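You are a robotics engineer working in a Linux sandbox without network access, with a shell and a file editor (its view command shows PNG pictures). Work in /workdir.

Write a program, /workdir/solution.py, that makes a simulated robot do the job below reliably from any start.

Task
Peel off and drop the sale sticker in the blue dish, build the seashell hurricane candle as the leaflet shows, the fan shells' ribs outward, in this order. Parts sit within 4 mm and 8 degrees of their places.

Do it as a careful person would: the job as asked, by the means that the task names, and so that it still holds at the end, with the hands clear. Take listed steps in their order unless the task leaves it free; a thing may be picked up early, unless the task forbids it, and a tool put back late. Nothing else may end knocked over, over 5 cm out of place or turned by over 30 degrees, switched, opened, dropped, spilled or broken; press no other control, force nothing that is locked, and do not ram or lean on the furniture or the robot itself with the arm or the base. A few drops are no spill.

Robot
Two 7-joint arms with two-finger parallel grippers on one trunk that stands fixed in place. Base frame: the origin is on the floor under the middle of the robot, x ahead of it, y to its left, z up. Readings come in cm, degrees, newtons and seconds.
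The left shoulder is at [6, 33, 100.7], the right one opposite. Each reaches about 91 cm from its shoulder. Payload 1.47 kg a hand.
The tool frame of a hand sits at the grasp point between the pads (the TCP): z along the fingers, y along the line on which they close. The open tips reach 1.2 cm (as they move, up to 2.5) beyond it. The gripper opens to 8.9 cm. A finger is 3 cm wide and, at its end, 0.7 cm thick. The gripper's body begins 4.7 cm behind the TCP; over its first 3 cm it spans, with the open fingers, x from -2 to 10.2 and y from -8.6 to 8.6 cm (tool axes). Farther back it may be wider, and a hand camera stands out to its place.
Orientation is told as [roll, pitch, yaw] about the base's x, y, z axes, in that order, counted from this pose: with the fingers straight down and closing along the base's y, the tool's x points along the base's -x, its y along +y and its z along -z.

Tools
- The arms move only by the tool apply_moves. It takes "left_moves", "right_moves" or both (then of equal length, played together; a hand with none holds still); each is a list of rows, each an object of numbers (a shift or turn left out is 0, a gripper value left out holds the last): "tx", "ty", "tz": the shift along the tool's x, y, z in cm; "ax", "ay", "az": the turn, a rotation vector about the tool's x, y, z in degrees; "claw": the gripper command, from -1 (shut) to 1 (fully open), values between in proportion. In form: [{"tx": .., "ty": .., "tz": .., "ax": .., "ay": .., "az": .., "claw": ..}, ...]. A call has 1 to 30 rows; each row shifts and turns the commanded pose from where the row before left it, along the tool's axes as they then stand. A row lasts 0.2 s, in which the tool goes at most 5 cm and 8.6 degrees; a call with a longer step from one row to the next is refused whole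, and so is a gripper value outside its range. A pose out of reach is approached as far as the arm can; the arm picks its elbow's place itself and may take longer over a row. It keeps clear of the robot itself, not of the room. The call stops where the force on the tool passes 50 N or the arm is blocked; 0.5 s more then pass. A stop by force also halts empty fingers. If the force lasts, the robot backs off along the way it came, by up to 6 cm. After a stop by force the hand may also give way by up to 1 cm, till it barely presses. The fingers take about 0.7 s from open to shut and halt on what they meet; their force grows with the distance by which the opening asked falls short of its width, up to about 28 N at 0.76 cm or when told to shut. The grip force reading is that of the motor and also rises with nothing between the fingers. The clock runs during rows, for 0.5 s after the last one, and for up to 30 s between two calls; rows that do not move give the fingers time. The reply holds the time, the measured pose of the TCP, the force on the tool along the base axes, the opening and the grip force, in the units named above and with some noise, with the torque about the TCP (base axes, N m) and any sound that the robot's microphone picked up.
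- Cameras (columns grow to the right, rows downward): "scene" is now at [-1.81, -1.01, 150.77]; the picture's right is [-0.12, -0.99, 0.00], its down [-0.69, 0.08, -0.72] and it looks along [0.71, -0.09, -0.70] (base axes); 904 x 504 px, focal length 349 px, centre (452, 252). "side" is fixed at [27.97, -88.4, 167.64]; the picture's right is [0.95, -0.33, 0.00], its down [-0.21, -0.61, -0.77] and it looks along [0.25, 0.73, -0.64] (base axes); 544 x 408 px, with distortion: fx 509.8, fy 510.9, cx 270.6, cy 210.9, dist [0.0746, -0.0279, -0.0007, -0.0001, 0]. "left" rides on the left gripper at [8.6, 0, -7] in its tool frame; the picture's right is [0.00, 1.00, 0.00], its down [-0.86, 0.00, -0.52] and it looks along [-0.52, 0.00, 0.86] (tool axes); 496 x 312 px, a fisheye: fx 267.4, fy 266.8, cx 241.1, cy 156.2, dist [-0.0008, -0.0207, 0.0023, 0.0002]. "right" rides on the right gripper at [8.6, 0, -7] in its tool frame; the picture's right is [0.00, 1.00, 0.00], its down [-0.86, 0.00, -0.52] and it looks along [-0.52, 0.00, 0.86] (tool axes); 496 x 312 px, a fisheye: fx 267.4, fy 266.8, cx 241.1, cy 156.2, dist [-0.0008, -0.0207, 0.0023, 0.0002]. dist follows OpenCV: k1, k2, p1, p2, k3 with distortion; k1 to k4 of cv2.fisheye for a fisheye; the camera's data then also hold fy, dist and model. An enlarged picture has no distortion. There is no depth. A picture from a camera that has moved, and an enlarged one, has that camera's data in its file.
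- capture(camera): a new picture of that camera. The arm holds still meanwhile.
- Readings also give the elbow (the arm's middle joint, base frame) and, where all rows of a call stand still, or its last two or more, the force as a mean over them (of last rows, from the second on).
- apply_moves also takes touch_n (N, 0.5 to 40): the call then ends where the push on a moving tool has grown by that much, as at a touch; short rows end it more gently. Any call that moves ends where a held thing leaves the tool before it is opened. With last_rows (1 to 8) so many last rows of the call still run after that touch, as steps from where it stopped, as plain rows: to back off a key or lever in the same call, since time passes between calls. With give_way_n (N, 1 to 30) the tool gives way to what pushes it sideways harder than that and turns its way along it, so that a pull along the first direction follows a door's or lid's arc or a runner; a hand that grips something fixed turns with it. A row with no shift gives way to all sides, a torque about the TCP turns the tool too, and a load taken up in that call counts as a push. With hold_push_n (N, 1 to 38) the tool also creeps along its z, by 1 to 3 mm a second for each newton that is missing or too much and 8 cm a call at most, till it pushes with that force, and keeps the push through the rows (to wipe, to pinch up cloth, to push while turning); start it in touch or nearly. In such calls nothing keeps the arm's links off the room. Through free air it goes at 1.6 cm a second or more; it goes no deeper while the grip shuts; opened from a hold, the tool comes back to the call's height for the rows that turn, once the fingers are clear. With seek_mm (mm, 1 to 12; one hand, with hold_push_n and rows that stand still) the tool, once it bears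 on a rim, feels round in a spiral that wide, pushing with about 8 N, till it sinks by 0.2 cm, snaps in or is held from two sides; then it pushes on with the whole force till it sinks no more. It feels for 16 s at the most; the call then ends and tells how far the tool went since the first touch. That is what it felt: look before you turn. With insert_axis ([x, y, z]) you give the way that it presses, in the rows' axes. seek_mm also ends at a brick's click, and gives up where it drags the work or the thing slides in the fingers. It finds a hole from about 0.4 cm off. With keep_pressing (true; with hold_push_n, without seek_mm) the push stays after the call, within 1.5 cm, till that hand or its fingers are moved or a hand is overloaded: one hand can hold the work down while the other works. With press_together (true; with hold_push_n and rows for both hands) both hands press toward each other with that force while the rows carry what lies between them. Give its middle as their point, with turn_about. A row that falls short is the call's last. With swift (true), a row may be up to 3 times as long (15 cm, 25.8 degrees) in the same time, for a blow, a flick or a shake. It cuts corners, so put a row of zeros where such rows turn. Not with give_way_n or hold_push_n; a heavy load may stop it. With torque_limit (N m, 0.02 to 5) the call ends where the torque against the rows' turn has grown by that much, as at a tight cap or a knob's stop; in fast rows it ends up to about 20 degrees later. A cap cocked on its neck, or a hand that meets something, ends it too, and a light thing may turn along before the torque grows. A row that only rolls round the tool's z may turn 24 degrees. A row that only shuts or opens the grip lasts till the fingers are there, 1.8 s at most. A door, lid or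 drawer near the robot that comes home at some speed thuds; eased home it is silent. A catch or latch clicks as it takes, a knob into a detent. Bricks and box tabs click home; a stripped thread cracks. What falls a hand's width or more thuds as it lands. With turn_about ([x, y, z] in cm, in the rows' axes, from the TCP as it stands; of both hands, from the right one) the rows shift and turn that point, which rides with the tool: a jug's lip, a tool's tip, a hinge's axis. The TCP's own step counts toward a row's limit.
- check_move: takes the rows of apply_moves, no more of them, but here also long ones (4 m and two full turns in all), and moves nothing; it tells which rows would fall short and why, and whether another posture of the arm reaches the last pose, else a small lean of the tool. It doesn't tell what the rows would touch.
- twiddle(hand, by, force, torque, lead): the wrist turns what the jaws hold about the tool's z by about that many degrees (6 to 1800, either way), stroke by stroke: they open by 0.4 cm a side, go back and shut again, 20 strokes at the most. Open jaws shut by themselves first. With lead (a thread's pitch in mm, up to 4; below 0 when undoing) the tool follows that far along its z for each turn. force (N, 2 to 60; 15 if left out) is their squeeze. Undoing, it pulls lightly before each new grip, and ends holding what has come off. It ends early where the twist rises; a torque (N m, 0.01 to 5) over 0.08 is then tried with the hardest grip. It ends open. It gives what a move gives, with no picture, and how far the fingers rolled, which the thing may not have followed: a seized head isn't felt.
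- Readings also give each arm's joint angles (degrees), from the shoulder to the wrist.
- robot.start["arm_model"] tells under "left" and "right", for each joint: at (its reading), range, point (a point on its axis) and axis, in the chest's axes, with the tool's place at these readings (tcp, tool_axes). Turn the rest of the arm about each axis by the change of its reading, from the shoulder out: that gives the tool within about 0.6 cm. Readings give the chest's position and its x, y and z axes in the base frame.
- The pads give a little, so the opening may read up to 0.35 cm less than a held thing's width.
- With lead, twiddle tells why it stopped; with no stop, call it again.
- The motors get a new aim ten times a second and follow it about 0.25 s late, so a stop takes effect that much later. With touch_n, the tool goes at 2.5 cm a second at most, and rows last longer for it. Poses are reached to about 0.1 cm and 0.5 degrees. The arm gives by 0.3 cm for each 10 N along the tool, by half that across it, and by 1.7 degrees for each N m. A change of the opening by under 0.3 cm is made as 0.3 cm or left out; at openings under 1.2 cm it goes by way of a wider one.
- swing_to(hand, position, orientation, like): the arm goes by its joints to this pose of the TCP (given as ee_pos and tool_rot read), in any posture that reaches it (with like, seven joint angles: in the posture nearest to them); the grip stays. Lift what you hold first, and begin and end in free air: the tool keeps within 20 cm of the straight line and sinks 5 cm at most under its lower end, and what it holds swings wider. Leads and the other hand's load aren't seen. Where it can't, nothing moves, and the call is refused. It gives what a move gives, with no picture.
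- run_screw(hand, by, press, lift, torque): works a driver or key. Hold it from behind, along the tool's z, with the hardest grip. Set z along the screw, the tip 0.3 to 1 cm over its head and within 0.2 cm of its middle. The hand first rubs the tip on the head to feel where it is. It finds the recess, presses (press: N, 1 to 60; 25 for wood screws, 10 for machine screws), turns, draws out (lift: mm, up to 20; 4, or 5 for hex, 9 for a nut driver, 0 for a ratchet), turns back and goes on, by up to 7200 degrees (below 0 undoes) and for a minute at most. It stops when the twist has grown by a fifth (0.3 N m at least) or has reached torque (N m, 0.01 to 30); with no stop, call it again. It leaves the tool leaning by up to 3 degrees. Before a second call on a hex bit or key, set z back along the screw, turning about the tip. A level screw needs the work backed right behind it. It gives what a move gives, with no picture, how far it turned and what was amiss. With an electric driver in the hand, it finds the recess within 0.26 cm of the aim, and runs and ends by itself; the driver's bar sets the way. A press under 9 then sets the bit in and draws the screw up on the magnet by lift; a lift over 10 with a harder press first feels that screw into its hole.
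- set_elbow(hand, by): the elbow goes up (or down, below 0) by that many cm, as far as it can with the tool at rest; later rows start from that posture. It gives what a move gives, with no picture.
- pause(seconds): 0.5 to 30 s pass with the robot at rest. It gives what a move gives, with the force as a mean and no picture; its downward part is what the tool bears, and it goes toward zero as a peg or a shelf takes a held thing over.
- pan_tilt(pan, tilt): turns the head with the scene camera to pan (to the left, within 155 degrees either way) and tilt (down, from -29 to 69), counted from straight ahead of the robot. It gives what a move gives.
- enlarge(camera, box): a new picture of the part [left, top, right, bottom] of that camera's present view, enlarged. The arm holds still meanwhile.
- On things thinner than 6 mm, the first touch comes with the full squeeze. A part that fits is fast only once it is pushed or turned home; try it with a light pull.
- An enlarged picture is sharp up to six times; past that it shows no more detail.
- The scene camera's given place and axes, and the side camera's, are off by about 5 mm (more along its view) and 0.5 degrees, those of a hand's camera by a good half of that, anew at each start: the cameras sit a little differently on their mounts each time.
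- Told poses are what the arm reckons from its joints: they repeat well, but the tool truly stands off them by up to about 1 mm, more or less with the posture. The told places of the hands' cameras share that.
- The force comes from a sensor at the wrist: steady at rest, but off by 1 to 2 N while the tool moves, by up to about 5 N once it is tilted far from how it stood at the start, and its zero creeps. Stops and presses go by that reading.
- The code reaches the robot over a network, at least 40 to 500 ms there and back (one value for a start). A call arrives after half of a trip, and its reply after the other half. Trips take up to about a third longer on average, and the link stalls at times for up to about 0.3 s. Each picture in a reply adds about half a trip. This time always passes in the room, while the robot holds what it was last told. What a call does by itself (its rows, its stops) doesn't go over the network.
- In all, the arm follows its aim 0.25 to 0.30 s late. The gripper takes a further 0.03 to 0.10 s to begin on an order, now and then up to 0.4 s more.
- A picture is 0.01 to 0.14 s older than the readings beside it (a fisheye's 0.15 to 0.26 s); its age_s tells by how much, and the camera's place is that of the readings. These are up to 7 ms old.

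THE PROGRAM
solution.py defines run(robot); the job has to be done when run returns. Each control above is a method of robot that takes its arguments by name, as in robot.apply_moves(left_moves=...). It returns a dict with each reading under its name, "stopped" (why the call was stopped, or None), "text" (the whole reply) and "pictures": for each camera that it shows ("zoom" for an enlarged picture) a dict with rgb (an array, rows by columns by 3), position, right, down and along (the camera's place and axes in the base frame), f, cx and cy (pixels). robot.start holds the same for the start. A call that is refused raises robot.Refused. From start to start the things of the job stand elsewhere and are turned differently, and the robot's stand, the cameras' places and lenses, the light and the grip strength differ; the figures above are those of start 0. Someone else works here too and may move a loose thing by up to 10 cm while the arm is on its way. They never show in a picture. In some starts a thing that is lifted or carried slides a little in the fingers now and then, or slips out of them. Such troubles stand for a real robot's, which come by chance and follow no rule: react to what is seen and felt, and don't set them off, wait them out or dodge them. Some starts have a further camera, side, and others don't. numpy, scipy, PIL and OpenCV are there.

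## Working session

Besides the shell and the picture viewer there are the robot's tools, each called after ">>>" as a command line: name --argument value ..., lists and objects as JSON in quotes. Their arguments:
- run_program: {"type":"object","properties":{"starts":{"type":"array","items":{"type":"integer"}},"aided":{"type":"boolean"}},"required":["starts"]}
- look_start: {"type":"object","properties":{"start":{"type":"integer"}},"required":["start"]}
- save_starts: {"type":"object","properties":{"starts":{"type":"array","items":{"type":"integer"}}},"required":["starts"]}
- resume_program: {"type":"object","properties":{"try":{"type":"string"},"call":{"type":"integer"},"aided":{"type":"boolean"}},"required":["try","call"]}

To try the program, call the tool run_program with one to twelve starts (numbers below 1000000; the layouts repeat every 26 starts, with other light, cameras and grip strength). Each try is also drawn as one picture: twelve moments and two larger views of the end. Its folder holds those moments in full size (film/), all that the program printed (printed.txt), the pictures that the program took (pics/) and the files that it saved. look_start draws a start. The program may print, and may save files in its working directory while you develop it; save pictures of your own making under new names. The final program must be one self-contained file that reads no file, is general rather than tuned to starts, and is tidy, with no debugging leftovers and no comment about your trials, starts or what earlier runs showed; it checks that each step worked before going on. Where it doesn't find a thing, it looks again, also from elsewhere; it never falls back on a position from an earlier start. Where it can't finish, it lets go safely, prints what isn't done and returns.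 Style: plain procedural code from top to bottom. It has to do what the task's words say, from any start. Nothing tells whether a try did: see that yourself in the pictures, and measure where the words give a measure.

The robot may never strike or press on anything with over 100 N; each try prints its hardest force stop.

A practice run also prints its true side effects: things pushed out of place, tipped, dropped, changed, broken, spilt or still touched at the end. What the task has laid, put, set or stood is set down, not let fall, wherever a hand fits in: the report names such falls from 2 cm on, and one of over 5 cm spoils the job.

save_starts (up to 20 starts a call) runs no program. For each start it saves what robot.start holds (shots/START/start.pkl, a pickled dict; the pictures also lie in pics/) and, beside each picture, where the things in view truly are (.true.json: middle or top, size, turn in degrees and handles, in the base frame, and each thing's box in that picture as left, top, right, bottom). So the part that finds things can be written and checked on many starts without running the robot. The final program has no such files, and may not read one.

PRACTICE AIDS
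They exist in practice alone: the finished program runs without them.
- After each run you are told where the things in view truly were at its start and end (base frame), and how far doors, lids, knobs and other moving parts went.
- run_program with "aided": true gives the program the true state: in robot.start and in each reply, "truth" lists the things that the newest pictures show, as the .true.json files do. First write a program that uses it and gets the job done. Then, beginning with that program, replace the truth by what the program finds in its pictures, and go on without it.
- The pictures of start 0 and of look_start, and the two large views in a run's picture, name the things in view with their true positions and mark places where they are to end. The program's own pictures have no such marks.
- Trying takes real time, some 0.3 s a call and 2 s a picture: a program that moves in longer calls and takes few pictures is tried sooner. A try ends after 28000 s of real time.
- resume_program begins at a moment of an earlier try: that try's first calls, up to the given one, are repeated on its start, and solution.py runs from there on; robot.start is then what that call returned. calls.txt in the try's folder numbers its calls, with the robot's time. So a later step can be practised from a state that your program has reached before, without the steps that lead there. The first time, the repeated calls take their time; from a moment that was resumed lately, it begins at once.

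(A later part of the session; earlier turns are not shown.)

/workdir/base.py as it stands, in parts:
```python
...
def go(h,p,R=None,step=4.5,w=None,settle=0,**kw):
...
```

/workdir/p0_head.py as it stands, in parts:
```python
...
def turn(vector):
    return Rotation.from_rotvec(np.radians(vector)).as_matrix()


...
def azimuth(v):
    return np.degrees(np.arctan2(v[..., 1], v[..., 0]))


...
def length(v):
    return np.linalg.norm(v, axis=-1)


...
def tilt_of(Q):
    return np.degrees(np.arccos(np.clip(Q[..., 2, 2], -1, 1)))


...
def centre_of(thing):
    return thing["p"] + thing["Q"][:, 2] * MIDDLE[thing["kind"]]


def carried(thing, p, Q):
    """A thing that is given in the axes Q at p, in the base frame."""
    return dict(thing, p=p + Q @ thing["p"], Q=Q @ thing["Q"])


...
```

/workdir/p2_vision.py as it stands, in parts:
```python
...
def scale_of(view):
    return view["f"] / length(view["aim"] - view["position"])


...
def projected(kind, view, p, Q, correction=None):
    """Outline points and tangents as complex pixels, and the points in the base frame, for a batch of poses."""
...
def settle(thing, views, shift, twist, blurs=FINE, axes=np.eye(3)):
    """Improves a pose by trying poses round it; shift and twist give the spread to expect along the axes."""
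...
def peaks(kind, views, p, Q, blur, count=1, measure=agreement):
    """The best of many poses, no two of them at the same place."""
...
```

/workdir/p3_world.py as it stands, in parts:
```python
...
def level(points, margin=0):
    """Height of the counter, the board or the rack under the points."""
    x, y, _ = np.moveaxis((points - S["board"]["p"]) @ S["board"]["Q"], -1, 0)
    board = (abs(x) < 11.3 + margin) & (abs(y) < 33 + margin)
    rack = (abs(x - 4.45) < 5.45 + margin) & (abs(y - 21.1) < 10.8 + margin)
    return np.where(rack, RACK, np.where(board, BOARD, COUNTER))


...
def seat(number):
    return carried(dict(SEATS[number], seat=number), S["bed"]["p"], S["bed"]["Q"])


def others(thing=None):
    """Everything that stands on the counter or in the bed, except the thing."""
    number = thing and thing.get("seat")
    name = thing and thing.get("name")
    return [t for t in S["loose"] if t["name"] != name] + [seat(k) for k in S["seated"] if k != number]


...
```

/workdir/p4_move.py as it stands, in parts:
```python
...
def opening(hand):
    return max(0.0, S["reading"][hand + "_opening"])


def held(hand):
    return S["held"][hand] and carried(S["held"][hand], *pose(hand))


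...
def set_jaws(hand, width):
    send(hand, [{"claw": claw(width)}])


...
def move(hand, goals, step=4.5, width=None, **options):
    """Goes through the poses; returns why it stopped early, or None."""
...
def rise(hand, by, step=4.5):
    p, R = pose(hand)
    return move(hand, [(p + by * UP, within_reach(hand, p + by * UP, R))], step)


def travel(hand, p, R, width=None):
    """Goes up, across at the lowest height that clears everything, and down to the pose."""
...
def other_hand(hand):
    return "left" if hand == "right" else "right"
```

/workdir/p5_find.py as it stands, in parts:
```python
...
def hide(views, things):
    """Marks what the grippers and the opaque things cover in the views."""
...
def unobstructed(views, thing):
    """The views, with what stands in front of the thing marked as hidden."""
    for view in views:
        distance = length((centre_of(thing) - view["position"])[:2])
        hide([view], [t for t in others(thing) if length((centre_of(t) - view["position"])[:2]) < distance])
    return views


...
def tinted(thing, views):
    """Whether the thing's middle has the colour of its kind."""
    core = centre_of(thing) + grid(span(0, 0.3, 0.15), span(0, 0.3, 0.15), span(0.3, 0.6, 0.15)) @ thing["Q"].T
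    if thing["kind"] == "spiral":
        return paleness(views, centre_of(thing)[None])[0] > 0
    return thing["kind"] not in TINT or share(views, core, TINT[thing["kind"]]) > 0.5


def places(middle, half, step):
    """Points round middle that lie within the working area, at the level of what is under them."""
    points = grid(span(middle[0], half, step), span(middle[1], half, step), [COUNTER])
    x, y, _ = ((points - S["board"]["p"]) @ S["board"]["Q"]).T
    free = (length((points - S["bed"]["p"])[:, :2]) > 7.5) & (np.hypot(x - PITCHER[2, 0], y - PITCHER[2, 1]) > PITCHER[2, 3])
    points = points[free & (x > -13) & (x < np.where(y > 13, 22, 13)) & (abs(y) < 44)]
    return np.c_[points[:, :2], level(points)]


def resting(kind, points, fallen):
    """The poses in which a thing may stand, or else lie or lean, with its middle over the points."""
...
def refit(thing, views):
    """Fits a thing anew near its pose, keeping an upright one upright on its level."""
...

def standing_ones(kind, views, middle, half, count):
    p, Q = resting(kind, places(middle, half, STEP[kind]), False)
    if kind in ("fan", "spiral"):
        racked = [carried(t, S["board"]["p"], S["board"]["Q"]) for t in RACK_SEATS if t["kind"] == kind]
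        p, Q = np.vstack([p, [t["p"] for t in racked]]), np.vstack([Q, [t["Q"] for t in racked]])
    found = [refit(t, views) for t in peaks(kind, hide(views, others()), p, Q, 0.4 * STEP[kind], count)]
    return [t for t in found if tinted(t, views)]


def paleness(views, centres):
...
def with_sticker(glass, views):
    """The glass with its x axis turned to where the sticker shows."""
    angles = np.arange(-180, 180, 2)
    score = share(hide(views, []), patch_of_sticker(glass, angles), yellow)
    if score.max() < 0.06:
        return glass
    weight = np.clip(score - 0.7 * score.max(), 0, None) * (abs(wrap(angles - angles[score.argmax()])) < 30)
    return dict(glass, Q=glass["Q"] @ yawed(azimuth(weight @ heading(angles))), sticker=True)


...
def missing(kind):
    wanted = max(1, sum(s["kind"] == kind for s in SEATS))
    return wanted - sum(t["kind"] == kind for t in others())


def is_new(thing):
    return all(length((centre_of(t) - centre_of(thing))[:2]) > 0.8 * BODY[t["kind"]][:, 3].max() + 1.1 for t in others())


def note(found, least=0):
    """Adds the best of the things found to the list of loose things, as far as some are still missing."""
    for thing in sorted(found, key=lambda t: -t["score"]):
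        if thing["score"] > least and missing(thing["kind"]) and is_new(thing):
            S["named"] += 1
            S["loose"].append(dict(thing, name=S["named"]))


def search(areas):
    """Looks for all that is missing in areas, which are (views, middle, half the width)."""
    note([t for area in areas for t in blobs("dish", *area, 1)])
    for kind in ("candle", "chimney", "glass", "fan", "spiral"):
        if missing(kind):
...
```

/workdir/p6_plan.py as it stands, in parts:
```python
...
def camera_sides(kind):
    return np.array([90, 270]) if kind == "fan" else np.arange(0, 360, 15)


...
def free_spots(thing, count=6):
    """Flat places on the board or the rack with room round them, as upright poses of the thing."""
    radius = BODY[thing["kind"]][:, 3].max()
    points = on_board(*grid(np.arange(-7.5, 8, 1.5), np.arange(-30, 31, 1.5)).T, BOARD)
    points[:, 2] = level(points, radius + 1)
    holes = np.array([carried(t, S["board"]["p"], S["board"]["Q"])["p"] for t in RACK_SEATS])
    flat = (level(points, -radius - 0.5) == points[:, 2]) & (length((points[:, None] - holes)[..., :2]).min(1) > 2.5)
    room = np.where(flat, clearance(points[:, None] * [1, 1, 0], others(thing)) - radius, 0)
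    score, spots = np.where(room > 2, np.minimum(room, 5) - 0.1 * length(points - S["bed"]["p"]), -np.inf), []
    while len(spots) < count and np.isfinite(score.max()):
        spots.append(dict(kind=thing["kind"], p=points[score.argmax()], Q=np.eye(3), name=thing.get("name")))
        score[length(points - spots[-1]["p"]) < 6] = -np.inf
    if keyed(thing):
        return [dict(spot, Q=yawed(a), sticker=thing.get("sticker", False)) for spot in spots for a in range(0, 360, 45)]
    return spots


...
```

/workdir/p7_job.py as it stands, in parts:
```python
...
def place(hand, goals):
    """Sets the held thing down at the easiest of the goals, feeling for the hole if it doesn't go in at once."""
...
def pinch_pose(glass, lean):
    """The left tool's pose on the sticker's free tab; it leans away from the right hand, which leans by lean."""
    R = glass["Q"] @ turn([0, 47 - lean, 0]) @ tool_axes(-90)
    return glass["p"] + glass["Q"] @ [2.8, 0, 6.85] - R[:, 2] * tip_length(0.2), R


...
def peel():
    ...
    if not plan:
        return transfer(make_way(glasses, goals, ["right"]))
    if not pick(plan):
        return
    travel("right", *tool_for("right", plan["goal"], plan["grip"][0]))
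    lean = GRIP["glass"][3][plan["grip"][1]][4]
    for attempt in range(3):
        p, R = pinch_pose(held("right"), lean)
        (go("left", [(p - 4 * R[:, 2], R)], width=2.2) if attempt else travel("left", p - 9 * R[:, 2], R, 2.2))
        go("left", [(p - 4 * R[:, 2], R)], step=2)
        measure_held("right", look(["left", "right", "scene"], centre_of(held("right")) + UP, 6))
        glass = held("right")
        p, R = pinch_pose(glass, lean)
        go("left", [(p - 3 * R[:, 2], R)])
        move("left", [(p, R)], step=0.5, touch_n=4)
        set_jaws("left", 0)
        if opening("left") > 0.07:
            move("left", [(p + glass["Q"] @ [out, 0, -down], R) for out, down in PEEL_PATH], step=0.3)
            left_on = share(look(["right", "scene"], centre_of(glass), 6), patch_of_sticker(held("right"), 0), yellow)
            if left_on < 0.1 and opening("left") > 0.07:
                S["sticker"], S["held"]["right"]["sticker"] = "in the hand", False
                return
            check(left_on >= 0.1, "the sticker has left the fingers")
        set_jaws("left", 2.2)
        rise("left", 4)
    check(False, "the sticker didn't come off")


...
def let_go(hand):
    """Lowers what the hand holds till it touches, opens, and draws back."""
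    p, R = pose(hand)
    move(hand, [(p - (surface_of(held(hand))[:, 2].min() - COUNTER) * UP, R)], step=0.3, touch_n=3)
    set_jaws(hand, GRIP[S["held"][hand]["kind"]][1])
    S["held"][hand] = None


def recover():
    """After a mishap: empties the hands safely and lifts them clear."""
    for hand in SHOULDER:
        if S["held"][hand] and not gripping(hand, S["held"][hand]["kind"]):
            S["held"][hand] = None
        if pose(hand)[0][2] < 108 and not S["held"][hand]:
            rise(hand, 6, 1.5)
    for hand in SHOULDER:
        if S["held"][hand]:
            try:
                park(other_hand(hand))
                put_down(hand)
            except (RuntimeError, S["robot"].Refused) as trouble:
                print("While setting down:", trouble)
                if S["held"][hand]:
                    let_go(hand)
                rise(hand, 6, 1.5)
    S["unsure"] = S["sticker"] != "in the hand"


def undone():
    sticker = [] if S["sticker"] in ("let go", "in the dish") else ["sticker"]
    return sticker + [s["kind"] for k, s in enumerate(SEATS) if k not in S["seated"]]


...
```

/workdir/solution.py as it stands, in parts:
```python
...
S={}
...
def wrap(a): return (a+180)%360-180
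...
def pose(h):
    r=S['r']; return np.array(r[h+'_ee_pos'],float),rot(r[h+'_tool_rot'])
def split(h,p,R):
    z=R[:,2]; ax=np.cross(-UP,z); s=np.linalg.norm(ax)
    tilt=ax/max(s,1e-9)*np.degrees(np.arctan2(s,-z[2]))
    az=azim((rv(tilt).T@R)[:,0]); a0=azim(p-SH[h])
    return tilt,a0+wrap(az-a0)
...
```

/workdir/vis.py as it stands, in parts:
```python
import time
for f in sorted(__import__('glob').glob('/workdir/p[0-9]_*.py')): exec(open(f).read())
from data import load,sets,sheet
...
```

```bash
cd /workdir && cat > dev.py <<'EOF'


# ---- development logging
import time as _time, pickle as _pickle, traceback as _tb
np.set_printoptions(precision=2,suppress=True,linewidth=200)
D={'truth':None,'n':0,'log':None}
_NAME={'fan':'fan shell','spiral':'spiral','glass':'small glass','candle':'candle','chimney':'chimney','dish':'blue dish','bed':'wax bed'}
_HC={'fan':2.2,'spiral':2.8,'glass':3.1,'candle':3.75,'chimney':6,'dish':.95,'bed':0}
def _log(*a):
    if D['log'] is None: D['log']=open('log.txt','w')
    print('%4.0f'%S['reading']['time'],*a,file=D['log'],flush=True)
def _err(t,R=None):
    T=D['truth']
    if not T or not t: return ''
    T=T['things'] if isinstance(T,dict) else T
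    c=t['p']+t['Q'][:,2]*_HC[t['kind']]; L=[x for x in T if _NAME[t['kind']] in x['name'] and 'size' in x]
    if not L: return 'err?'
    b=min(L,key=lambda x:length(c-x['centre'])); e=c-b['centre']
    return 'err%s t%.0f/%s'%(e if R is None else e@R,tilt_of(t['Q']),b['tilt'])+(' yaw%.0f'%wrap(azimuth(t['Q'][:,0])-b['yaw']-270,90 if t['kind']=='bed' else 360) if t['kind'] in('bed','fan') or t.get('sticker') else '')
def _draw(tag,views,ths):
    D['n']+=1; ims=[]
    for v in views:
        im=v['rgb'].astype(float); im=(im*(240/np.percentile(im,98))).clip(0,255).astype('uint8')
        im[cv2.morphologyEx(v['hidden'].astype('uint8'),cv2.MORPH_GRADIENT,np.ones((2,2)))>0]=(0,200,0)
        for t in ths:
            if t and t['kind'] in OUTLINE:
                u,T=projected(t['kind'],v,t['p'][None],t['Q'][None])
                for a,b in zip(u[0],T[0]):
                    if abs(b)>1e-3 and abs(a)<3000:
                        b=b*scale_of(v)*.25; cv2.line(im,(int((a-b).real*8),int((a-b).imag*8)),(int((a+b).real*8),int((a+b).imag*8)),(0,60,255),1,cv2.LINE_AA,3)
        ims.append(im[:496,204:700] if im.shape[1]>800 and tag!='survey' else im[:496])
    if ims: cv2.imwrite('d%03d_%s.jpg'%(D['n'],tag),np.hstack([np.pad(i,((0,496-len(i)),(0,0),(0,0))) for i in ims])[:,:,::-1],[1,88])
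    return '#%d'%D['n']
def _dump(tag,views,thing):
    V=[{k:(cv2.imencode('.png',x)[1] if k=='rgb' else x) for k,x in v.items() if isinstance(k,str) and k not in('colours','hidden')} for v in views]
    _pickle.dump((V,thing,{k:x for k,x in S.items() if k not in('robot','lenses')},D['truth']),open('d%03d_%s.pkl'%(D['n'],tag),'wb'))
class _Proxy:
    def __init__(s,r): s.r=r; s.start=r.start; s.Refused=r.Refused
    def __getattr__(s,n):
        def f(**k):
            r=getattr(s.r,n)(**k); D['truth']=r.get('truth',D['truth']); D['calls']=D.get('calls',0)+1
            if 'seek_mm' in k: _log('   SEEK',r['stopped'],[l for l in r['text'].split('\n') if not l.startswith(('time','left_','right_','chest','head','stopped'))])
            elif r.get('stopped') and not('touch_n' in k and k['touch_n']==3 and 'touch' in r['stopped']): _log('   STOP',r['stopped'][:90],[(r[h+'_ee_pos'],r[h+'_contact_force']) for h in SHOULDER if h+'_moves' in k])
            if 'heard' in r.get('text',''): _log('   HEARD',[l for l in r['text'].split('\n') if 'heard' in l])
            return r
        return f
def _wrap(name,after=None,before=None):
    f=globals()[name]
    def g(*a,**k):
        x=before(*a,**k) if before else None
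        r=f(*a,**k)
        if after: after(r,x,*a,**k)
        return r
    globals()[name]=g
def _sc(t): return '%.2f'%t['score'] if t else 'None'
_wrap('settle',lambda r,x,*a,**k:D.update(last=r))
_wrap('sight',lambda r,x,t,v:(_log('  sight',t['kind'],_sc(r),_sc(D['last']),'moved %.2f'%length(centre_of(r)-centre_of(t)) if r else '',_err(r or t),_draw('sight',v,[r or t])),_dump('sight',v,t)))
_wrap('measure_held',lambda r,x,h,v:(_log('  held',_sc(D['last']),'before',x[0],'after',_err(held(h),pose(h)[1]),_draw('held',v,[held(h)])),_dump('held',v,(h,x[1]))),lambda h,v:(_err(held(h),pose(h)[1]),dict(S['held'][h])))
_wrap('measure_bed',lambda r,x,v:(_log('  bed',r,_sc(D['last']),_sc(S['bed']),'moved',S['bed']['p']-x['p'],_err(S['bed']),_draw('bed',v,[S['bed']])),_dump('bed',v,x)),lambda v:S['bed'])
_wrap('in_place',lambda r,x,t,v:(_log('  in_place',t['kind'],r,_sc(D['last']),'off',centre_of(D['last'])-centre_of(t),'tilt %.0f'%tilt_of(D['last']['Q']),'seat',_err(t),_draw('in',v,[D['last']])),_dump('in',v,t)))
_wrap('inspect',lambda r,x,t:_log('  inspect',_sc(t),centre_of(t),'->',_sc(r),_sc(D['last']),_err(r or t),'az %.0f'%azimuth(D['last']['Q'][:,2]),_draw('inspect',D['views'][-2:],[D['last']])))
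_wrap('look',lambda r,x,*a:D.update(views=(D.get('views',[])+r)[-8:]))
_wrap('calibrate',lambda r,x,h:_log('  calibrate',h,'%.2f'%S['calibrated'][h],S['correction'][h]))
_wrap('search',lambda r,x,areas:(_log(' search',*['%s %s %s'%(t['kind'],_sc(t),centre_of(t).round(1)) for t in S['loose']]),[_draw('survey',v,S['loose']) for v,_,_ in areas]),lambda areas:[(D.update(n=D['n']+1),_dump('area',v,(m,h))) for v,m,h in areas])
_wrap('pick',None,lambda pl:_log('PICK call',D['calls'],pl['hand'],pl['thing']['kind'],pl['thing'].get('seat',''),centre_of(pl['thing']).round(1),'tilt %.0f'%tilt_of(pl['thing']['Q']),'->',pl['goal'].get('seat',pl['goal']['p']),'side',camera_sides(pl['thing']['kind'])[pl['grip'][0]],GRIP[pl['thing']['kind']][3][pl['grip'][1]][:5],'cost %.1f'%pl['cost']))
_wrap('set_jaws',lambda r,x,h,w:_log('  jaws',h,w,'->',opening(h),x,'F',S['reading'][h+'_contact_force']),lambda h,w:('foot %.2f'%held(h)['p'][2]+' '+_err(held(h))) if held(h) and w else '')
_wrap('recover',None,lambda:_log('TROUBLE',_tb.format_exc().strip().split('\n')[-1],[l.split(', in ')[-1] for l in _tb.format_exc().split('\n') if ', in ' in l and not l.endswith(' g')]))
_wrap('drop_sticker',lambda r,x:_log('STICKER',S['sticker'],'%.3f'%D['share'],_draw('dish',D['views'][-2:],[])))
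_wrap('share',lambda r,x,*a:D.update(share=np.max(r)))
_wrap('peel',lambda r,x:_log('PEEL',S['sticker'],'left %.2f'%D['share'],opening('left'),_draw('peel',D['views'][-2:],[held('right')])))
_run=run
def run(robot):
    t0=_time.process_time()
    try: _run(_Proxy(robot))
    except Exception: _log('CRASH',_tb.format_exc()); print(_tb.format_exc()[-600:])
    _log('END',undone(),'troubles',S['troubles'],'cpu %.0f'%(_time.process_time()-t0))
EOF
cat > mk.sh <<'EOF'
#!/bin/bash
cd /workdir; cat p[0-9]_*.py > solution.py; [ "$1" = dev ] && cat dev.py >> solution.py; python -m py_compile solution.py && wc -l solution.py
EOF
chmod +x mk.sh; ./mk.sh dev; python -m pyflakes solution.py 2>/dev/null | head
```

```text
1494 solution.py
```

>>> run_program --starts '[0,5]' --aided true

```text
start 0: the program ran to its end; ended at 3299 s after 1309 calls; force stops 0; side effects: none; picture: runs/016_start0/film.png
truly, at the start (base frame, cm): sale sticker middle [42.2, -21.3, 97.9], turned -132.0 degrees; blue dish middle [45.6, 27.4, 93.1], turned 4.0 degrees; wax bed middle [53.8, -6.0, 93.4], turned -90.0 degrees; pink fan shell middle [61.2, 23.5, 94.4], turned -90.0 degrees; brown spiral shell middle [54.6, 29.1, 93.8], turned -178.0 degrees; pink fan shell middle [61.2, 17.9, 94.4], turned -90.0 degrees; brown spiral shell middle [68.1, 13.8, 93.8], turned -176.0 degrees; pink fan shell middle [61.2, 12.3, 94.4], turned -90.0 degrees; brown spiral shell middle [51.8, 14.0, 95.0], turned -135.0 degrees; pink fan shell middle [61.2, 6.7, 94.4], turned -90.0 degrees; brown spiral shell middle [50.7, 19.4, 95.0], turned -113.0 degrees; small glass middle [44.4, -23.3, 95.3], turned -132.0 degrees; tall orange candle middle [46.8, 8.0, 95.9], turned -90.0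 degrees; glass chimney middle [60.5, -40.7, 97.8], turned -64.0 degrees; project board middle [53.8, -6.0, 92.1], turned -90.0 degrees; wax pouring pitcher middle [54.0, 42.0, 99.1], turned -130.0 degrees
truly, at the end (base frame, cm): sale sticker middle [50.9, -5.9, 100.3], turned 180.0 degrees; blue dish middle [45.6, 27.4, 93.1], turned 4.0 degrees; wax bed middle [53.8, -6.0, 93.4], turned -90.0 degrees; pink fan shell middle [61.2, 23.5, 94.4], turned -90.0 degrees; brown spiral shell middle [54.6, 29.1, 93.8], turned -178.0 degrees; pink fan shell middle [61.2, 17.9, 94.4], turned -90.0 degrees; brown spiral shell middle [68.1, 13.8, 93.8], turned -176.0 degrees; pink fan shell middle [61.2, 12.3, 94.4], turned -90.0 degrees; brown spiral shell middle [51.8, 14.0, 95.0], turned -135.0 degrees; pink fan shell middle [61.2, 6.7, 94.4], turned -90.0 degrees; brown spiral shell middle [50.7, 19.4, 95.0], turned -113.0 degrees; small glass middle [50.9, -8.9, 97.7], turned 180.0 degrees; tall orange candle middle [46.8, 8.0, 95.9], turned -90.0 degrees; glass chimney middle [60.5, -40.7, 97.8], turned -64.0 degrees; wax pouring pitcher middle [54.0, 42.0, 99.1], turned -130.0 degrees; kettle switch middle [45.4, 64.2, 94.8], turned to 0.0 degrees (shut 0.0, open 14.0)
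truly, parts that move: kettle switch turns from 0 (shut) to 14 (open) degrees: 0 at the start, 0 to 0 on the way, 0 at the end; kitchen scale tare button slides from 0 (shut) to 2 (open) mm: -0 at the start, -0 to -0 on the way, -0 at the end
Trouble: the left hand stopped on its way: the arm fell short
While setting down: the left hand stopped on its way: the arm fell short
Trouble: the glass with the sticker wasn't found
Trouble: the glass with the sticker wasn't found
Trouble: the glass with the sticker wasn't found
Trouble: the glass with the sticker wasn't found
Trouble: the glass with the sticker wasn't found
Trouble: the glass with the sticker wasn't found
Trouble: the glass with the sticker wasn't found
Trouble: the glass with the sticker wasn't found
Trouble: the glass with the sticker wasn't found
Not done: sticker, fan, fan, fan, fan, spiral, spiral, spiral, spiral, glass, candle, chimney

start 5: the program ran to its end; ended at 2978 s after 1297 calls; force stops 0; side effects: none; picture: runs/016_start5/film.png
truly, at the start (base frame, cm): sale sticker middle [50.3, -29.2, 97.9], turned 67.0 degrees; blue dish middle [47.2, 20.2, 93.2], turned -90.0 degrees; wax bed middle [53.8, -6.0, 93.4], turned -90.0 degrees; pink fan shell middle [61.2, 23.5, 94.4], turned -90.0 degrees; brown spiral shell middle [61.9, 28.0, 93.8], turned -67.0 degrees; pink fan shell middle [61.2, 17.9, 94.4], turned -90.0 degrees; brown spiral shell middle [68.1, 13.4, 93.8], turned 175.0 degrees; pink fan shell middle [61.2, 12.3, 94.4], turned -90.0 degrees; brown spiral shell middle [57.3, -19.8, 95.0], turned 127.0 degrees; pink fan shell middle [61.2, 6.7, 94.4], turned -90.0 degrees; brown spiral shell middle [50.9, 8.5, 95.0], turned -178.0 degrees; small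 glass middle [47.5, -28.0, 95.3], turned 67.0 degrees; tall orange candle middle [44.2, 8.9, 95.9], turned -45.0 degrees; glass chimney middle [60.3, -41.2, 97.8], turned -4.0 degrees; project board middle [53.8, -6.0, 92.1], turned -90.0 degrees; scallop shell middle [71.8, 3.8, 92.0], turned -86.0 degrees
truly, at the end (base frame, cm): sale sticker middle [50.9, -6.1, 100.3], turned 179.0 degrees; blue dish middle [47.2, 20.2, 93.2], turned -90.0 degrees; wax bed middle [53.8, -6.0, 93.4], turned -90.0 degrees; pink fan shell middle [61.2, 23.5, 94.4], turned -90.0 degrees; brown spiral shell middle [61.9, 28.0, 93.8], turned -67.0 degrees; pink fan shell middle [61.2, 17.9, 94.4], turned -90.0 degrees; brown spiral shell middle [68.1, 13.4, 93.8], turned 175.0 degrees; pink fan shell middle [61.2, 12.3, 94.4], turned -90.0 degrees; brown spiral shell middle [57.3, -19.8, 95.0], turned 127.0 degrees; pink fan shell middle [61.2, 6.7, 94.4], turned -90.0 degrees; brown spiral shell middle [50.9, 8.5, 95.0], turned -178.0 degrees; small glass middle [50.9, -9.1, 97.7], turned 179.0 degrees; tall orange candle middle [44.2, 8.9, 95.9], turned -45.0 degrees; glass chimney middle [60.3, -41.2, 97.8], turned -4.0 degrees; wax pouring pitcher middle [54.0, 42.0, 99.1], turned -130.0 degrees; kettle switch middle [45.4, 64.2, 94.8], turned to 0.0 degrees (shut 0.0, open 14.0)
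truly, parts that move: kettle switch turns from 0 (shut) to 14 (open) degrees: 0 at the start, 0 to 0 on the way, 0 at the end; kitchen scale tare button slides from 0 (shut) to 2 (open) mm: -0 at the start, -0 to -0 on the way, -0 at the end
Trouble: the sticker didn't come off
Trouble: the sticker didn't come off
Trouble: the left hand stopped on its way: the arm fell short
While setting down: the left hand stopped on its way: the arm fell short
Trouble: the glass with the sticker wasn't found
Trouble: the glass with the sticker wasn't found
Trouble: the glass with the sticker wasn't found
Trouble: the glass with the sticker wasn't found
Trouble: the glass with the sticker wasn't found
Trouble: the glass with the sticker wasn't found
Trouble: the glass with the sticker wasn't found
Not done: sticker, fan, fan, fan, fan, spiral, spiral, spiral, spiral, glass, candle, chimney
```

```bash
cd /workdir; wc -l p?_*.py; ls p[0-9]_*; head -32 runs/016_start0/log.txt | cut -c1-330; echo; head -30 runs/016_start5/log.txt | cut -c1-330; tail -1 runs/016_start5/log.txt; du -sh runs/016*
```

```text
   77 p0_head.py
  117 p1_shapes.py
  151 p2_vision.py
  103 p3_world.py
  129 p4_move.py
  383 p5_find.py
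  133 p6_plan.py
  325 p7_job.py
 1418 total
p0_head.py
p1_shapes.py
p2_vision.py
p3_world.py
p4_move.py
p5_find.py
p6_plan.py
p7_job.py
  34   calibrate right 1.00 [-0.03  0.25 -0.21 -0.16 -0.06 -0.08]
  34   bed True 0.96 0.99 moved [ 0.76 -0.26  0.02] err[ 0.17 -0.04  0.02] t0/0 yaw-0 #1
  57   calibrate left 0.94 [-0.2  -0.1   0.09  0.18 -0.14 -0.15]
  67  search dish 0.82 [46.1 27.8 92.2] candle 0.71 [46.7  8.  96. ] chimney 0.64 [ 60.7 -41.   99.8] glass 0.73 [ 44.6 -23.4  96.2] fan 0.52 [61.4  6.6 94.8] spiral 0.48 [51.9 13.9 95. ] spiral 0.45 [50.7 19.4 95. ] spiral 0.40 [68.4 13.8 93.8] spiral 0.40 [54.6 29.1 93.8]
  97  search dish 0.82 [46.1 27.8 92.2] candle 0.71 [46.7  8.  96. ] chimney 0.64 [ 60.7 -41.   99.8] glass 0.73 [ 44.6 -23.4  96.2] fan 0.52 [61.4  6.6 94.8] spiral 0.48 [51.9 13.9 95. ] spiral 0.45 [50.7 19.4 95. ] spiral 0.40 [68.4 13.8 93.8] spiral 0.40 [54.6 29.1 93.8]
 116  search dish 0.82 [46.1 27.8 92.2] candle 0.71 [46.7  8.  96. ] chimney 0.64 [ 60.7 -41.   99.8] glass 0.73 [ 44.6 -23.4  96.2] fan 0.52 [61.4  6.6 94.8] spiral 0.48 [51.9 13.9 95. ] spiral 0.45 [50.7 19.4 95. ] spiral 0.40 [68.4 13.8 93.8] spiral 0.40 [54.6 29.1 93.8] fan 0.53 [61.2 12.3 94.8]
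 145  search dish 0.82 [46.1 27.8 92.2] candle 0.71 [46.7  8.  96. ] chimney 0.64 [ 60.7 -41.   99.8] glass 0.73 [ 44.6 -23.4  96.2] fan 0.52 [61.4  6.6 94.8] spiral 0.48 [51.9 13.9 95. ] spiral 0.45 [50.7 19.4 95. ] spiral 0.40 [68.4 13.8 93.8] spiral 0.40 [54.6 29.1 93.8] fan 0.53 [61.2 12.3 94.8]
 164  search dish 0.82 [46.1 27.8 92.2] candle 0.71 [46.7  8.  96. ] chimney 0.64 [ 60.7 -41.   99.8] glass 0.73 [ 44.6 -23.4  96.2] fan 0.52 [61.4  6.6 94.8] spiral 0.48 [51.9 13.9 95. ] spiral 0.45 [50.7 19.4 95. ] spiral 0.40 [68.4 13.8 93.8] spiral 0.40 [54.6 29.1 93.8] fan 0.53 [61.2 12.3 94.8]
 183  search dish 0.82 [46.1 27.8 92.2] candle 0.71 [46.7  8.  96. ] chimney 0.64 [ 60.7 -41.   99.8] glass 0.73 [ 44.6 -23.4  96.2] fan 0.52 [61.4  6.6 94.8] spiral 0.48 [51.9 13.9 95. ] spiral 0.45 [50.7 19.4 95. ] spiral 0.40 [68.4 13.8 93.8] spiral 0.40 [54.6 29.1 93.8] fan 0.53 [61.2 12.3 94.8]
 200  search dish 0.82 [46.1 27.8 92.2] candle 0.71 [46.7  8.  96. ] chimney 0.64 [ 60.7 -41.   99.8] glass 0.73 [ 44.6 -23.4  96.2] fan 0.52 [61.4  6.6 94.8] spiral 0.48 [51.9 13.9 95. ] spiral 0.45 [50.7 19.4 95. ] spiral 0.40 [68.4 13.8 93.8] spiral 0.40 [54.6 29.1 93.8] fan 0.53 [61.2 12.3 94.8] fan 0.61 [61.2 23.5 94.8]
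 220  search dish 0.82 [46.1 27.8 92.2] candle 0.71 [46.7  8.  96. ] chimney 0.64 [ 60.7 -41.   99.8] glass 0.73 [ 44.6 -23.4  96.2] fan 0.52 [61.4  6.6 94.8] spiral 0.48 [51.9 13.9 95. ] spiral 0.45 [50.7 19.4 95. ] spiral 0.40 [68.4 13.8 93.8] spiral 0.40 [54.6 29.1 93.8] fan 0.53 [61.2 12.3 94.8] fan 0.61 [61.2 23.5 94.8] fan
 220 PICK call 96 right glass  [ 44.6 -23.4  96.2] tilt 0 -> [ 50.97  -9.04 100.42] side 180 (0, 5.4, 0, 1.3, 12) cost 4.5
 234   sight glass 0.72 0.72 moved 0.11 err[ 0.11 -0.02  0.  ] t0/0 yaw0 #20
 239   sight glass 0.68 0.68 moved 0.01 err[ 0.1  -0.02  0.  ] t0/0 yaw-0 #21
 241   jaws right 0 -> 5.59  F [-0.2, -0.3, 0.2]
 253   held 0.51 before err[ 0.03 -0.12 -0.03] t0/0 yaw0 after err[-0.02 -0.08 -0.06] t0/0 yaw84 #22
 258 TROUBLE RuntimeError: the left hand stopped on its way: the arm fell short ['run', 'step', 'peel', 'go', 'check']
 262    STOP stopped in row 22 (right hand): the force on the tool changed by as much as was asked; the [([51.0, -9.16, 100.88], [-0.2, -0.3, 0.5])]
 268   jaws right 6.8 -> 6.84 foot 94.69 err[ 0.05 -0.02  0.09] t0/0 yaw84 F [-0.4, -0.4, 0.3]
 288   bed True 0.76 0.75 moved [-0.15  0.01 -0.01] err[ 0.06  0.03 -0.01] t0/0 yaw-0 #23
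 321  search dish 0.80 [45.9 28.  92.2] candle 0.70 [46.7  8.1 96. ] chimney 0.64 [ 60.6 -41.   99.7] fan 0.53 [61.3  6.7 94.8] spiral 0.48 [51.8 14.1 95. ] spiral 0.46 [50.7 19.5 95. ] spiral 0.43 [68.1 13.8 93.8] spiral 0.42 [54.7 29.4 93.8]
 351  search dish 0.80 [45.9 28.  92.2] candle 0.70 [46.7  8.1 96. ] chimney 0.64 [ 60.6 -41.   99.7] fan 0.53 [61.3  6.7 94.8] spiral 0.48 [51.8 14.1 95. ] spiral 0.46 [50.7 19.5 95. ] spiral 0.43 [68.1 13.8 93.8] spiral 0.42 [54.7 29.4 93.8]
 370  search dish 0.80 [45.9 28.  92.2] candle 0.70 [46.7  8.1 96. ] chimney 0.64 [ 60.6 -41.   99.7] fan 0.53 [61.3  6.7 94.8] spiral 0.48 [51.8 14.1 95. ] spiral 0.46 [50.7 19.5 95. ] spiral 0.43 [68.1 13.8 93.8] spiral 0.42 [54.7 29.4 93.8] fan 0.55 [61.3 12.3 94.8]
 399  search dish 0.80 [45.9 28.  92.2] candle 0.70 [46.7  8.1 96. ] chimney 0.64 [ 60.6 -41.   99.7] fan 0.53 [61.3  6.7 94.8] spiral 0.48 [51.8 14.1 95. ] spiral 0.46 [50.7 19.5 95. ] spiral 0.43 [68.1 13.8 93.8] spiral 0.42 [54.7 29.4 93.8] fan 0.55 [61.3 12.3 94.8]
 419  search dish 0.80 [45.9 28.  92.2] candle 0.70 [46.7  8.1 96. ] chimney 0.64 [ 60.6 -41.   99.7] fan 0.53 [61.3  6.7 94.8] spiral 0.48 [51.8 14.1 95. ] spiral 0.46 [50.7 19.5 95. ] spiral 0.43 [68.1 13.8 93.8] spiral 0.42 [54.7 29.4 93.8] fan 0.55 [61.3 12.3 94.8]
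 439  search dish 0.80 [45.9 28.  92.2] candle 0.70 [46.7  8.1 96. ] chimney 0.64 [ 60.6 -41.   99.7] fan 0.53 [61.3  6.7 94.8] spiral 0.48 [51.8 14.1 95. ] spiral 0.46 [50.7 19.5 95. ] spiral 0.43 [68.1 13.8 93.8] spiral 0.42 [54.7 29.4 93.8] fan 0.55 [61.3 12.3 94.8]
 456  search dish 0.80 [45.9 28.  92.2] candle 0.70 [46.7  8.1 96. ] chimney 0.64 [ 60.6 -41.   99.7] fan 0.53 [61.3  6.7 94.8] spiral 0.48 [51.8 14.1 95. ] spiral 0.46 [50.7 19.5 95. ] spiral 0.43 [68.1 13.8 93.8] spiral 0.42 [54.7 29.4 93.8] fan 0.55 [61.3 12.3 94.8] fan 0.61 [61.2 23.6 94.8]
 476  search dish 0.80 [45.9 28.  92.2] candle 0.70 [46.7  8.1 96. ] chimney 0.64 [ 60.6 -41.   99.7] fan 0.53 [61.3  6.7 94.8] spiral 0.48 [51.8 14.1 95. ] spiral 0.46 [50.7 19.5 95. ] spiral 0.43 [68.1 13.8 93.8] spiral 0.42 [54.7 29.4 93.8] fan 0.55 [61.3 12.3 94.8] fan 0.61 [61.2 23.6 94.8] fan 0.63 [61.2 17.9 94.8]
 507  search dish 0.80 [45.9 28.  92.2] candle 0.70 [46.7  8.1 96. ] chimney 0.64 [ 60.6 -41.   99.7] fan 0.53 [61.3  6.7 94.8] spiral 0.48 [51.8 14.1 95. ] spiral 0.46 [50.7 19.5 95. ] spiral 0.43 [68.1 13.8 93.8] spiral 0.42 [54.7 29.4 93.8] fan 0.55 [61.3 12.3 94.8] fan 0.61 [61.2 23.6 94.8] fan 0.63 [61.2 17.9 94.8]
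 526  search dish 0.80 [45.9 28.  92.2] candle 0.70 [46.7  8.1 96. ] chimney 0.64 [ 60.6 -41.   99.7] fan 0.53 [61.3  6.7 94.8] spiral 0.48 [51.8 14.1 95. ] spiral 0.46 [50.7 19.5 95. ] spiral 0.43 [68.1 13.8 93.8] spiral 0.42 [54.7 29.4 93.8] fan 0.55 [61.3 12.3 94.8] fan 0.61 [61.2 23.6 94.8] fan 0.63 [61.2 17.9 94.8]
 546  search dish 0.80 [45.9 28.  92.2] candle 0.70 [46.7  8.1 96. ] chimney 0.64 [ 60.6 -41.   99.7] fan 0.53 [61.3  6.7 94.8] spiral 0.48 [51.8 14.1 95. ] spiral 0.46 [50.7 19.5 95. ] spiral 0.43 [68.1 13.8 93.8] spiral 0.42 [54.7 29.4 93.8] fan 0.55 [61.3 12.3 94.8] fan 0.61 [61.2 23.6 94.8] fan 0.63 [61.2 17.9 94.8]
 546 TROUBLE RuntimeError: the glass with the sticker wasn't found ['run', 'step', 'peel', 'check']

  35   calibrate right 0.99 [-0.07 -0.11 -0.39 -0.11 -0.01  0.24]
  35   bed True 0.92 0.99 moved [-0.07 -0.94  0.02] err[ 0.14 -0.12  0.02] t0/0 yaw-0 #1
  58   calibrate left 0.89 [-0.02 -0.17  0.33  0.09 -0.11 -0.23]
  69   calibrate left 0.91 [-0.03 -0.17  0.34  0.07 -0.08 -0.24]
  69  search dish 0.99 [47.3 20.2 93.2] candle 0.62 [44.1  8.8 96. ] chimney 0.57 [ 60.4 -41.6  99.8] glass 0.68 [ 47.6 -28.2  96.2] fan 0.49 [61.3 12.2 94.8] spiral 0.58 [ 57.4 -19.9  95. ] spiral 0.50 [50.9  8.4 95. ] spiral 0.44 [62.  28.  93.8] spiral 0.42 [68.1 13.3 93.8]
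  99  search dish 0.99 [47.3 20.2 93.2] candle 0.62 [44.1  8.8 96. ] chimney 0.57 [ 60.4 -41.6  99.8] glass 0.68 [ 47.6 -28.2  96.2] fan 0.49 [61.3 12.2 94.8] spiral 0.58 [ 57.4 -19.9  95. ] spiral 0.50 [50.9  8.4 95. ] spiral 0.44 [62.  28.  93.8] spiral 0.42 [68.1 13.3 93.8]
 118  search dish 0.99 [47.3 20.2 93.2] candle 0.62 [44.1  8.8 96. ] chimney 0.57 [ 60.4 -41.6  99.8] glass 0.68 [ 47.6 -28.2  96.2] fan 0.49 [61.3 12.2 94.8] spiral 0.58 [ 57.4 -19.9  95. ] spiral 0.50 [50.9  8.4 95. ] spiral 0.44 [62.  28.  93.8] spiral 0.42 [68.1 13.3 93.8]
 146  search dish 0.99 [47.3 20.2 93.2] candle 0.62 [44.1  8.8 96. ] chimney 0.57 [ 60.4 -41.6  99.8] glass 0.68 [ 47.6 -28.2  96.2] fan 0.49 [61.3 12.2 94.8] spiral 0.58 [ 57.4 -19.9  95. ] spiral 0.50 [50.9  8.4 95. ] spiral 0.44 [62.  28.  93.8] spiral 0.42 [68.1 13.3 93.8]
 166  search dish 0.99 [47.3 20.2 93.2] candle 0.62 [44.1  8.8 96. ] chimney 0.57 [ 60.4 -41.6  99.8] glass 0.68 [ 47.6 -28.2  96.2] fan 0.49 [61.3 12.2 94.8] spiral 0.58 [ 57.4 -19.9  95. ] spiral 0.50 [50.9  8.4 95. ] spiral 0.44 [62.  28.  93.8] spiral 0.42 [68.1 13.3 93.8]
 185  search dish 0.99 [47.3 20.2 93.2] candle 0.62 [44.1  8.8 96. ] chimney 0.57 [ 60.4 -41.6  99.8] glass 0.68 [ 47.6 -28.2  96.2] fan 0.49 [61.3 12.2 94.8] spiral 0.58 [ 57.4 -19.9  95. ] spiral 0.50 [50.9  8.4 95. ] spiral 0.44 [62.  28.  93.8] spiral 0.42 [68.1 13.3 93.8]
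 201  search dish 0.99 [47.3 20.2 93.2] candle 0.62 [44.1  8.8 96. ] chimney 0.57 [ 60.4 -41.6  99.8] glass 0.68 [ 47.6 -28.2  96.2] fan 0.49 [61.3 12.2 94.8] spiral 0.58 [ 57.4 -19.9  95. ] spiral 0.50 [50.9  8.4 95. ] spiral 0.44 [62.  28.  93.8] spiral 0.42 [68.1 13.3 93.8] fan 0.62 [61.2 23.4 94.8]
 221  search dish 0.99 [47.3 20.2 93.2] candle 0.62 [44.1  8.8 96. ] chimney 0.57 [ 60.4 -41.6  99.8] glass 0.68 [ 47.6 -28.2  96.2] fan 0.49 [61.3 12.2 94.8] spiral 0.58 [ 57.4 -19.9  95. ] spiral 0.50 [50.9  8.4 95. ] spiral 0.44 [62.  28.  93.8] spiral 0.42 [68.1 13.3 93.8] fan 0.62 [61.2 23.4 94.8] fan 0.65 [61.2 17.8 94.8]
 251  search dish 0.99 [47.3 20.2 93.2] candle 0.62 [44.1  8.8 96. ] chimney 0.57 [ 60.4 -41.6  99.8] glass 0.68 [ 47.6 -28.2  96.2] fan 0.49 [61.3 12.2 94.8] spiral 0.58 [ 57.4 -19.9  95. ] spiral 0.50 [50.9  8.4 95. ] spiral 0.44 [62.  28.  93.8] spiral 0.42 [68.1 13.3 93.8] fan 0.62 [61.2 23.4 94.8] fan 0.65 [61.2 17.8 94.8]
 270  search dish 0.99 [47.3 20.2 93.2] candle 0.62 [44.1  8.8 96. ] chimney 0.57 [ 60.4 -41.6  99.8] glass 0.68 [ 47.6 -28.2  96.2] fan 0.49 [61.3 12.2 94.8] spiral 0.58 [ 57.4 -19.9  95. ] spiral 0.50 [50.9  8.4 95. ] spiral 0.44 [62.  28.  93.8] spiral 0.42 [68.1 13.3 93.8] fan 0.62 [61.2 23.4 94.8] fan 0.65 [61.2 17.8 94.8]
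 289  search dish 0.99 [47.3 20.2 93.2] candle 0.62 [44.1  8.8 96. ] chimney 0.57 [ 60.4 -41.6  99.8] glass 0.68 [ 47.6 -28.2  96.2] fan 0.49 [61.3 12.2 94.8] spiral 0.58 [ 57.4 -19.9  95. ] spiral 0.50 [50.9  8.4 95. ] spiral 0.44 [62.  28.  93.8] spiral 0.42 [68.1 13.3 93.8] fan 0.62 [61.2 23.4 94.8] fan 0.65 [61.2 17.8 94.8]
 289 PICK call 123 right glass  [ 47.6 -28.2  96.2] tilt 0 -> [50.94 -9.12 96.42] side 180 (0, 5.4, 0, 1.3, 24) cost 4.0
 301   sight glass 0.58 0.58 moved 0.05 err[ 0.13 -0.14  0.  ] t0/0 yaw2 #26
 307   sight glass 0.47 0.46 moved 0.16 err[ 0.24 -0.26  0.  ] t0/0 yaw4 #27
 309   jaws right 0 -> 5.6  F [0.4, 0.1, -0.3]
 327   held 0.44 before err[-0.19  0.01 -0.01] t0/1 yaw7 after err[-0.08  0.05 -0.12] t1/1 yaw-1 #28
 329    STOP stopped in row 4 (left hand): the force on the tool changed by as much as was asked (hand  [([51.45, -4.65, 107.69], [1.2, 1.2, 0.4])]
 332   jaws left 0 -> 0.0  F [1.0, 0.5, 0.4]
 333   jaws left 2.2 -> 2.21  F [1.0, 0.8, 0.3]
 337   held 0.43 before err[-0.06 -0.04 -0.04] t1/1 yaw-1 after err[-0.05 -0.08 -0.09] t1/1 yaw-1 #29
 339    STOP stopped in row 4 (left hand): the force on the tool changed by as much as was asked (hand  [([51.51, -4.83, 107.64], [1.2, 1.1, 0.7])]
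 341   jaws left 0 -> 0.0  F [1.2, 0.2, 0.5]
 342   jaws left 2.2 -> 2.21  F [1.1, 0.5, 0.3]
 346   held 0.43 before err[-0.05 -0.08 -0.12] t2/1 yaw-1 after err[-0.07 -0.06 -0.09] t1/1 yaw-2 #30
 348    STOP stopped in row 4 (left hand): the force on the tool changed by as much as was asked (hand  [([51.62, -4.97, 107.37], [1.1, 0.7, 0.3])]
 351   jaws left 0 -> 0.0  F [1.1, 0.5, 0.1]
2978 END ['sticker', 'fan', 'fan', 'fan', 'fan', 'spiral', 'spiral', 'spiral', 'spiral', 'glass', 'candle', 'chimney'] troubles 10 cpu 171
256M	runs/016_start0
302M	runs/016_start5
```

```bash
cd /workdir && df -h . | tail -1 && rm -rf runs/016*/pics runs/016*/*.pkl && cat > ed.py <<'EOF'
import glob
def rep(a,b,n=1):
    hits=[f for f in sorted(glob.glob('/workdir/p[0-9]_*.py'))+['/workdir/dev.py'] if a in open(f).read()]
    assert len(hits)==1 and (n==0 or open(hits[0]).read().count(a)==n),(hits,a[:70])
    s=open(hits[0]).read(); open(hits[0],'w').write(s.replace(a,b))
def func(name,new):
    import re
    for f in sorted(glob.glob('/workdir/p[0-9]_*.py')):
        s=open(f).read(); m=re.search(r'^def %s\(.*?(?=^\S|\Z)'%name,s,re.S|re.M)
        if m:
            tail='\n\n' if m.end()<len(s) else ''
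            open(f,'w').write(s[:m.start()]+(new.strip('\n')+'\n'+tail if new else '')+s[m.end():]); return
    assert 0,name
EOF
python - <<'EOF'
from ed import *
func('standing_ones','''
def standing_ones(kind, views, middle, half, count):
    p, Q = resting(kind, places(middle, half, STEP[kind]), False)
    for t in [carried(t, S["board"]["p"], S["board"]["Q"]) for t in RACK_SEATS] + [seat(k) for k in range(len(SEATS))]:
        if t["kind"] == kind and abs(t["p"] - middle)[:2].max() < half + 1:
            p, Q = np.vstack([p, [t["p"]]]), np.vstack([Q, [t["Q"]]])
    found = [refit(t, views) for t in peaks(kind, hide(views, others()), p, Q, 0.4 * STEP[kind], count)]
    return [t for t in found if tinted(t, views)]
''')
rep('''free = (length((points - S["bed"]["p"])[:, :2]) > 7.5) & (np.hypot(x - PITCHER[2, 0], y - PITCHER[2, 1]) > PITCHER[2, 3])''','''free = np.hypot(x - PITCHER[2, 0], y - PITCHER[2, 1]) > PITCHER[2, 3]''')
rep('''    return np.where(rack, RACK, np.where(board, BOARD, COUNTER))''','''    bed = length((points - S["bed"]["p"])[..., :2]) < 7.5 + margin
    return np.select([bed, rack, board], [WAX, RACK, BOARD], COUNTER)''')
rep("Height of the counter, the board or the rack under","Height of the counter, the board, the rack or the bed under")
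rep('''flat = (level(points, -radius - 0.5) == points[:, 2]) &''','''flat = (level(points, -radius - 0.5) == points[:, 2]) & (points[:, 2] < WAX) &''')
rep("turn([0, 47 - lean, 0])","turn([0, 60 - lean, 0])")
rep("glass[\"Q\"] @ [2.8, 0, 6.85]","glass[\"Q\"] @ [2.6, 0, 6.95]")
rep("    angles = np.arange(-180, 180, 2)\n","    angles = np.arange(-30, 31, 2) if glass.get(\"sticker\") else np.arange(-180, 180, 2)\n")
func('note','''
def note(found, least=0):
    """Adds the best of the things found to the loose or the seated ones, as far as some are still missing."""
    for thing in sorted(found, key=lambda t: -t["score"]):
        if thing["score"] > least and missing(thing["kind"]):
            seats = [k for k, s in enumerate(SEATS) if s["kind"] == thing["kind"] and sits_in(thing, seat(k))]
            if seats and seats[0] not in S["seated"]:
                S["seated"].append(seats[0])
            elif is_new(thing):
                S["named"] += 1
                S["loose"].append(dict(thing, name=S["named"]))
''')
func('in_place','''
def sits_in(thing, place):
    turned = thing["kind"] == "fan" and thing["Q"][:, 0] @ place["Q"][:, 0] < 0.9
    return length(centre_of(thing) - centre_of(place)) < 0.4 and tilt_of(thing["Q"]) < 8 and not turned


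def in_place(place, views):
    """Whether the thing that belongs there shows in the place."""
    seen = settle(place, unobstructed(views, place), [0.1, 0.1, 0.1], [2, 2, 0])
    return seen["score"] > 0.6 * LEAST_SCORE[place["kind"]] and sits_in(seen, place)
''')
rep('''        if pose(hand)[0][2] < 108 and not S["held"][hand]:
            rise(hand, 6, 1.5)
''','''        p, R = pose(hand)
        if length(p - pose(other_hand(hand))[0]) < 20 and not S["held"][hand]:
            move(hand, [(p - 8 * R[:, 2], R)], step=1.5)
        elif p[2] < 108 and not S["held"][hand]:
            rise(hand, 6, 1.5)
''')
rep('''        set_jaws("left", 2.2)
        rise("left", 4)
''','''        set_jaws("left", 2.2)
''')
rep('''        (go("left", [(p - 4 * R[:, 2], R)], width=2.2) if attempt else travel("left", p - 9 * R[:, 2], R, 2.2))
''','''        if not attempt:
            travel("left", p - 10 * R[:, 2], R, 2.2)
''')
rep("""_log(' search',*['%s %s %s'%(t['kind'],_sc(t),centre_of(t).round(1)) for t in S['loose']])""","""_log(' search',*['%s %s %s'%(t['kind'][:2],_sc(t),centre_of(t).round(0).astype(int)) for t in S['loose'] if t['name']>x[0]],S['seated'])""")
rep("lambda areas:[(D.update(n=D['n']+1),_dump('area',v,(m,h))) for v,m,h in areas])","lambda areas:[S['named']]+[(D.update(n=D['n']+1),_dump('area',v,(m,h))) for v,m,h in areas])")
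rep("_run=run\n","""_rec=recover
def recover():
    _rec()
    if S['troubles']>=3: S['troubles']=99
_run=run
""")
EOF
./mk.sh dev
```

```text
/dev/vda        252G  2.6G   79G   4% /
1511 solution.py
```

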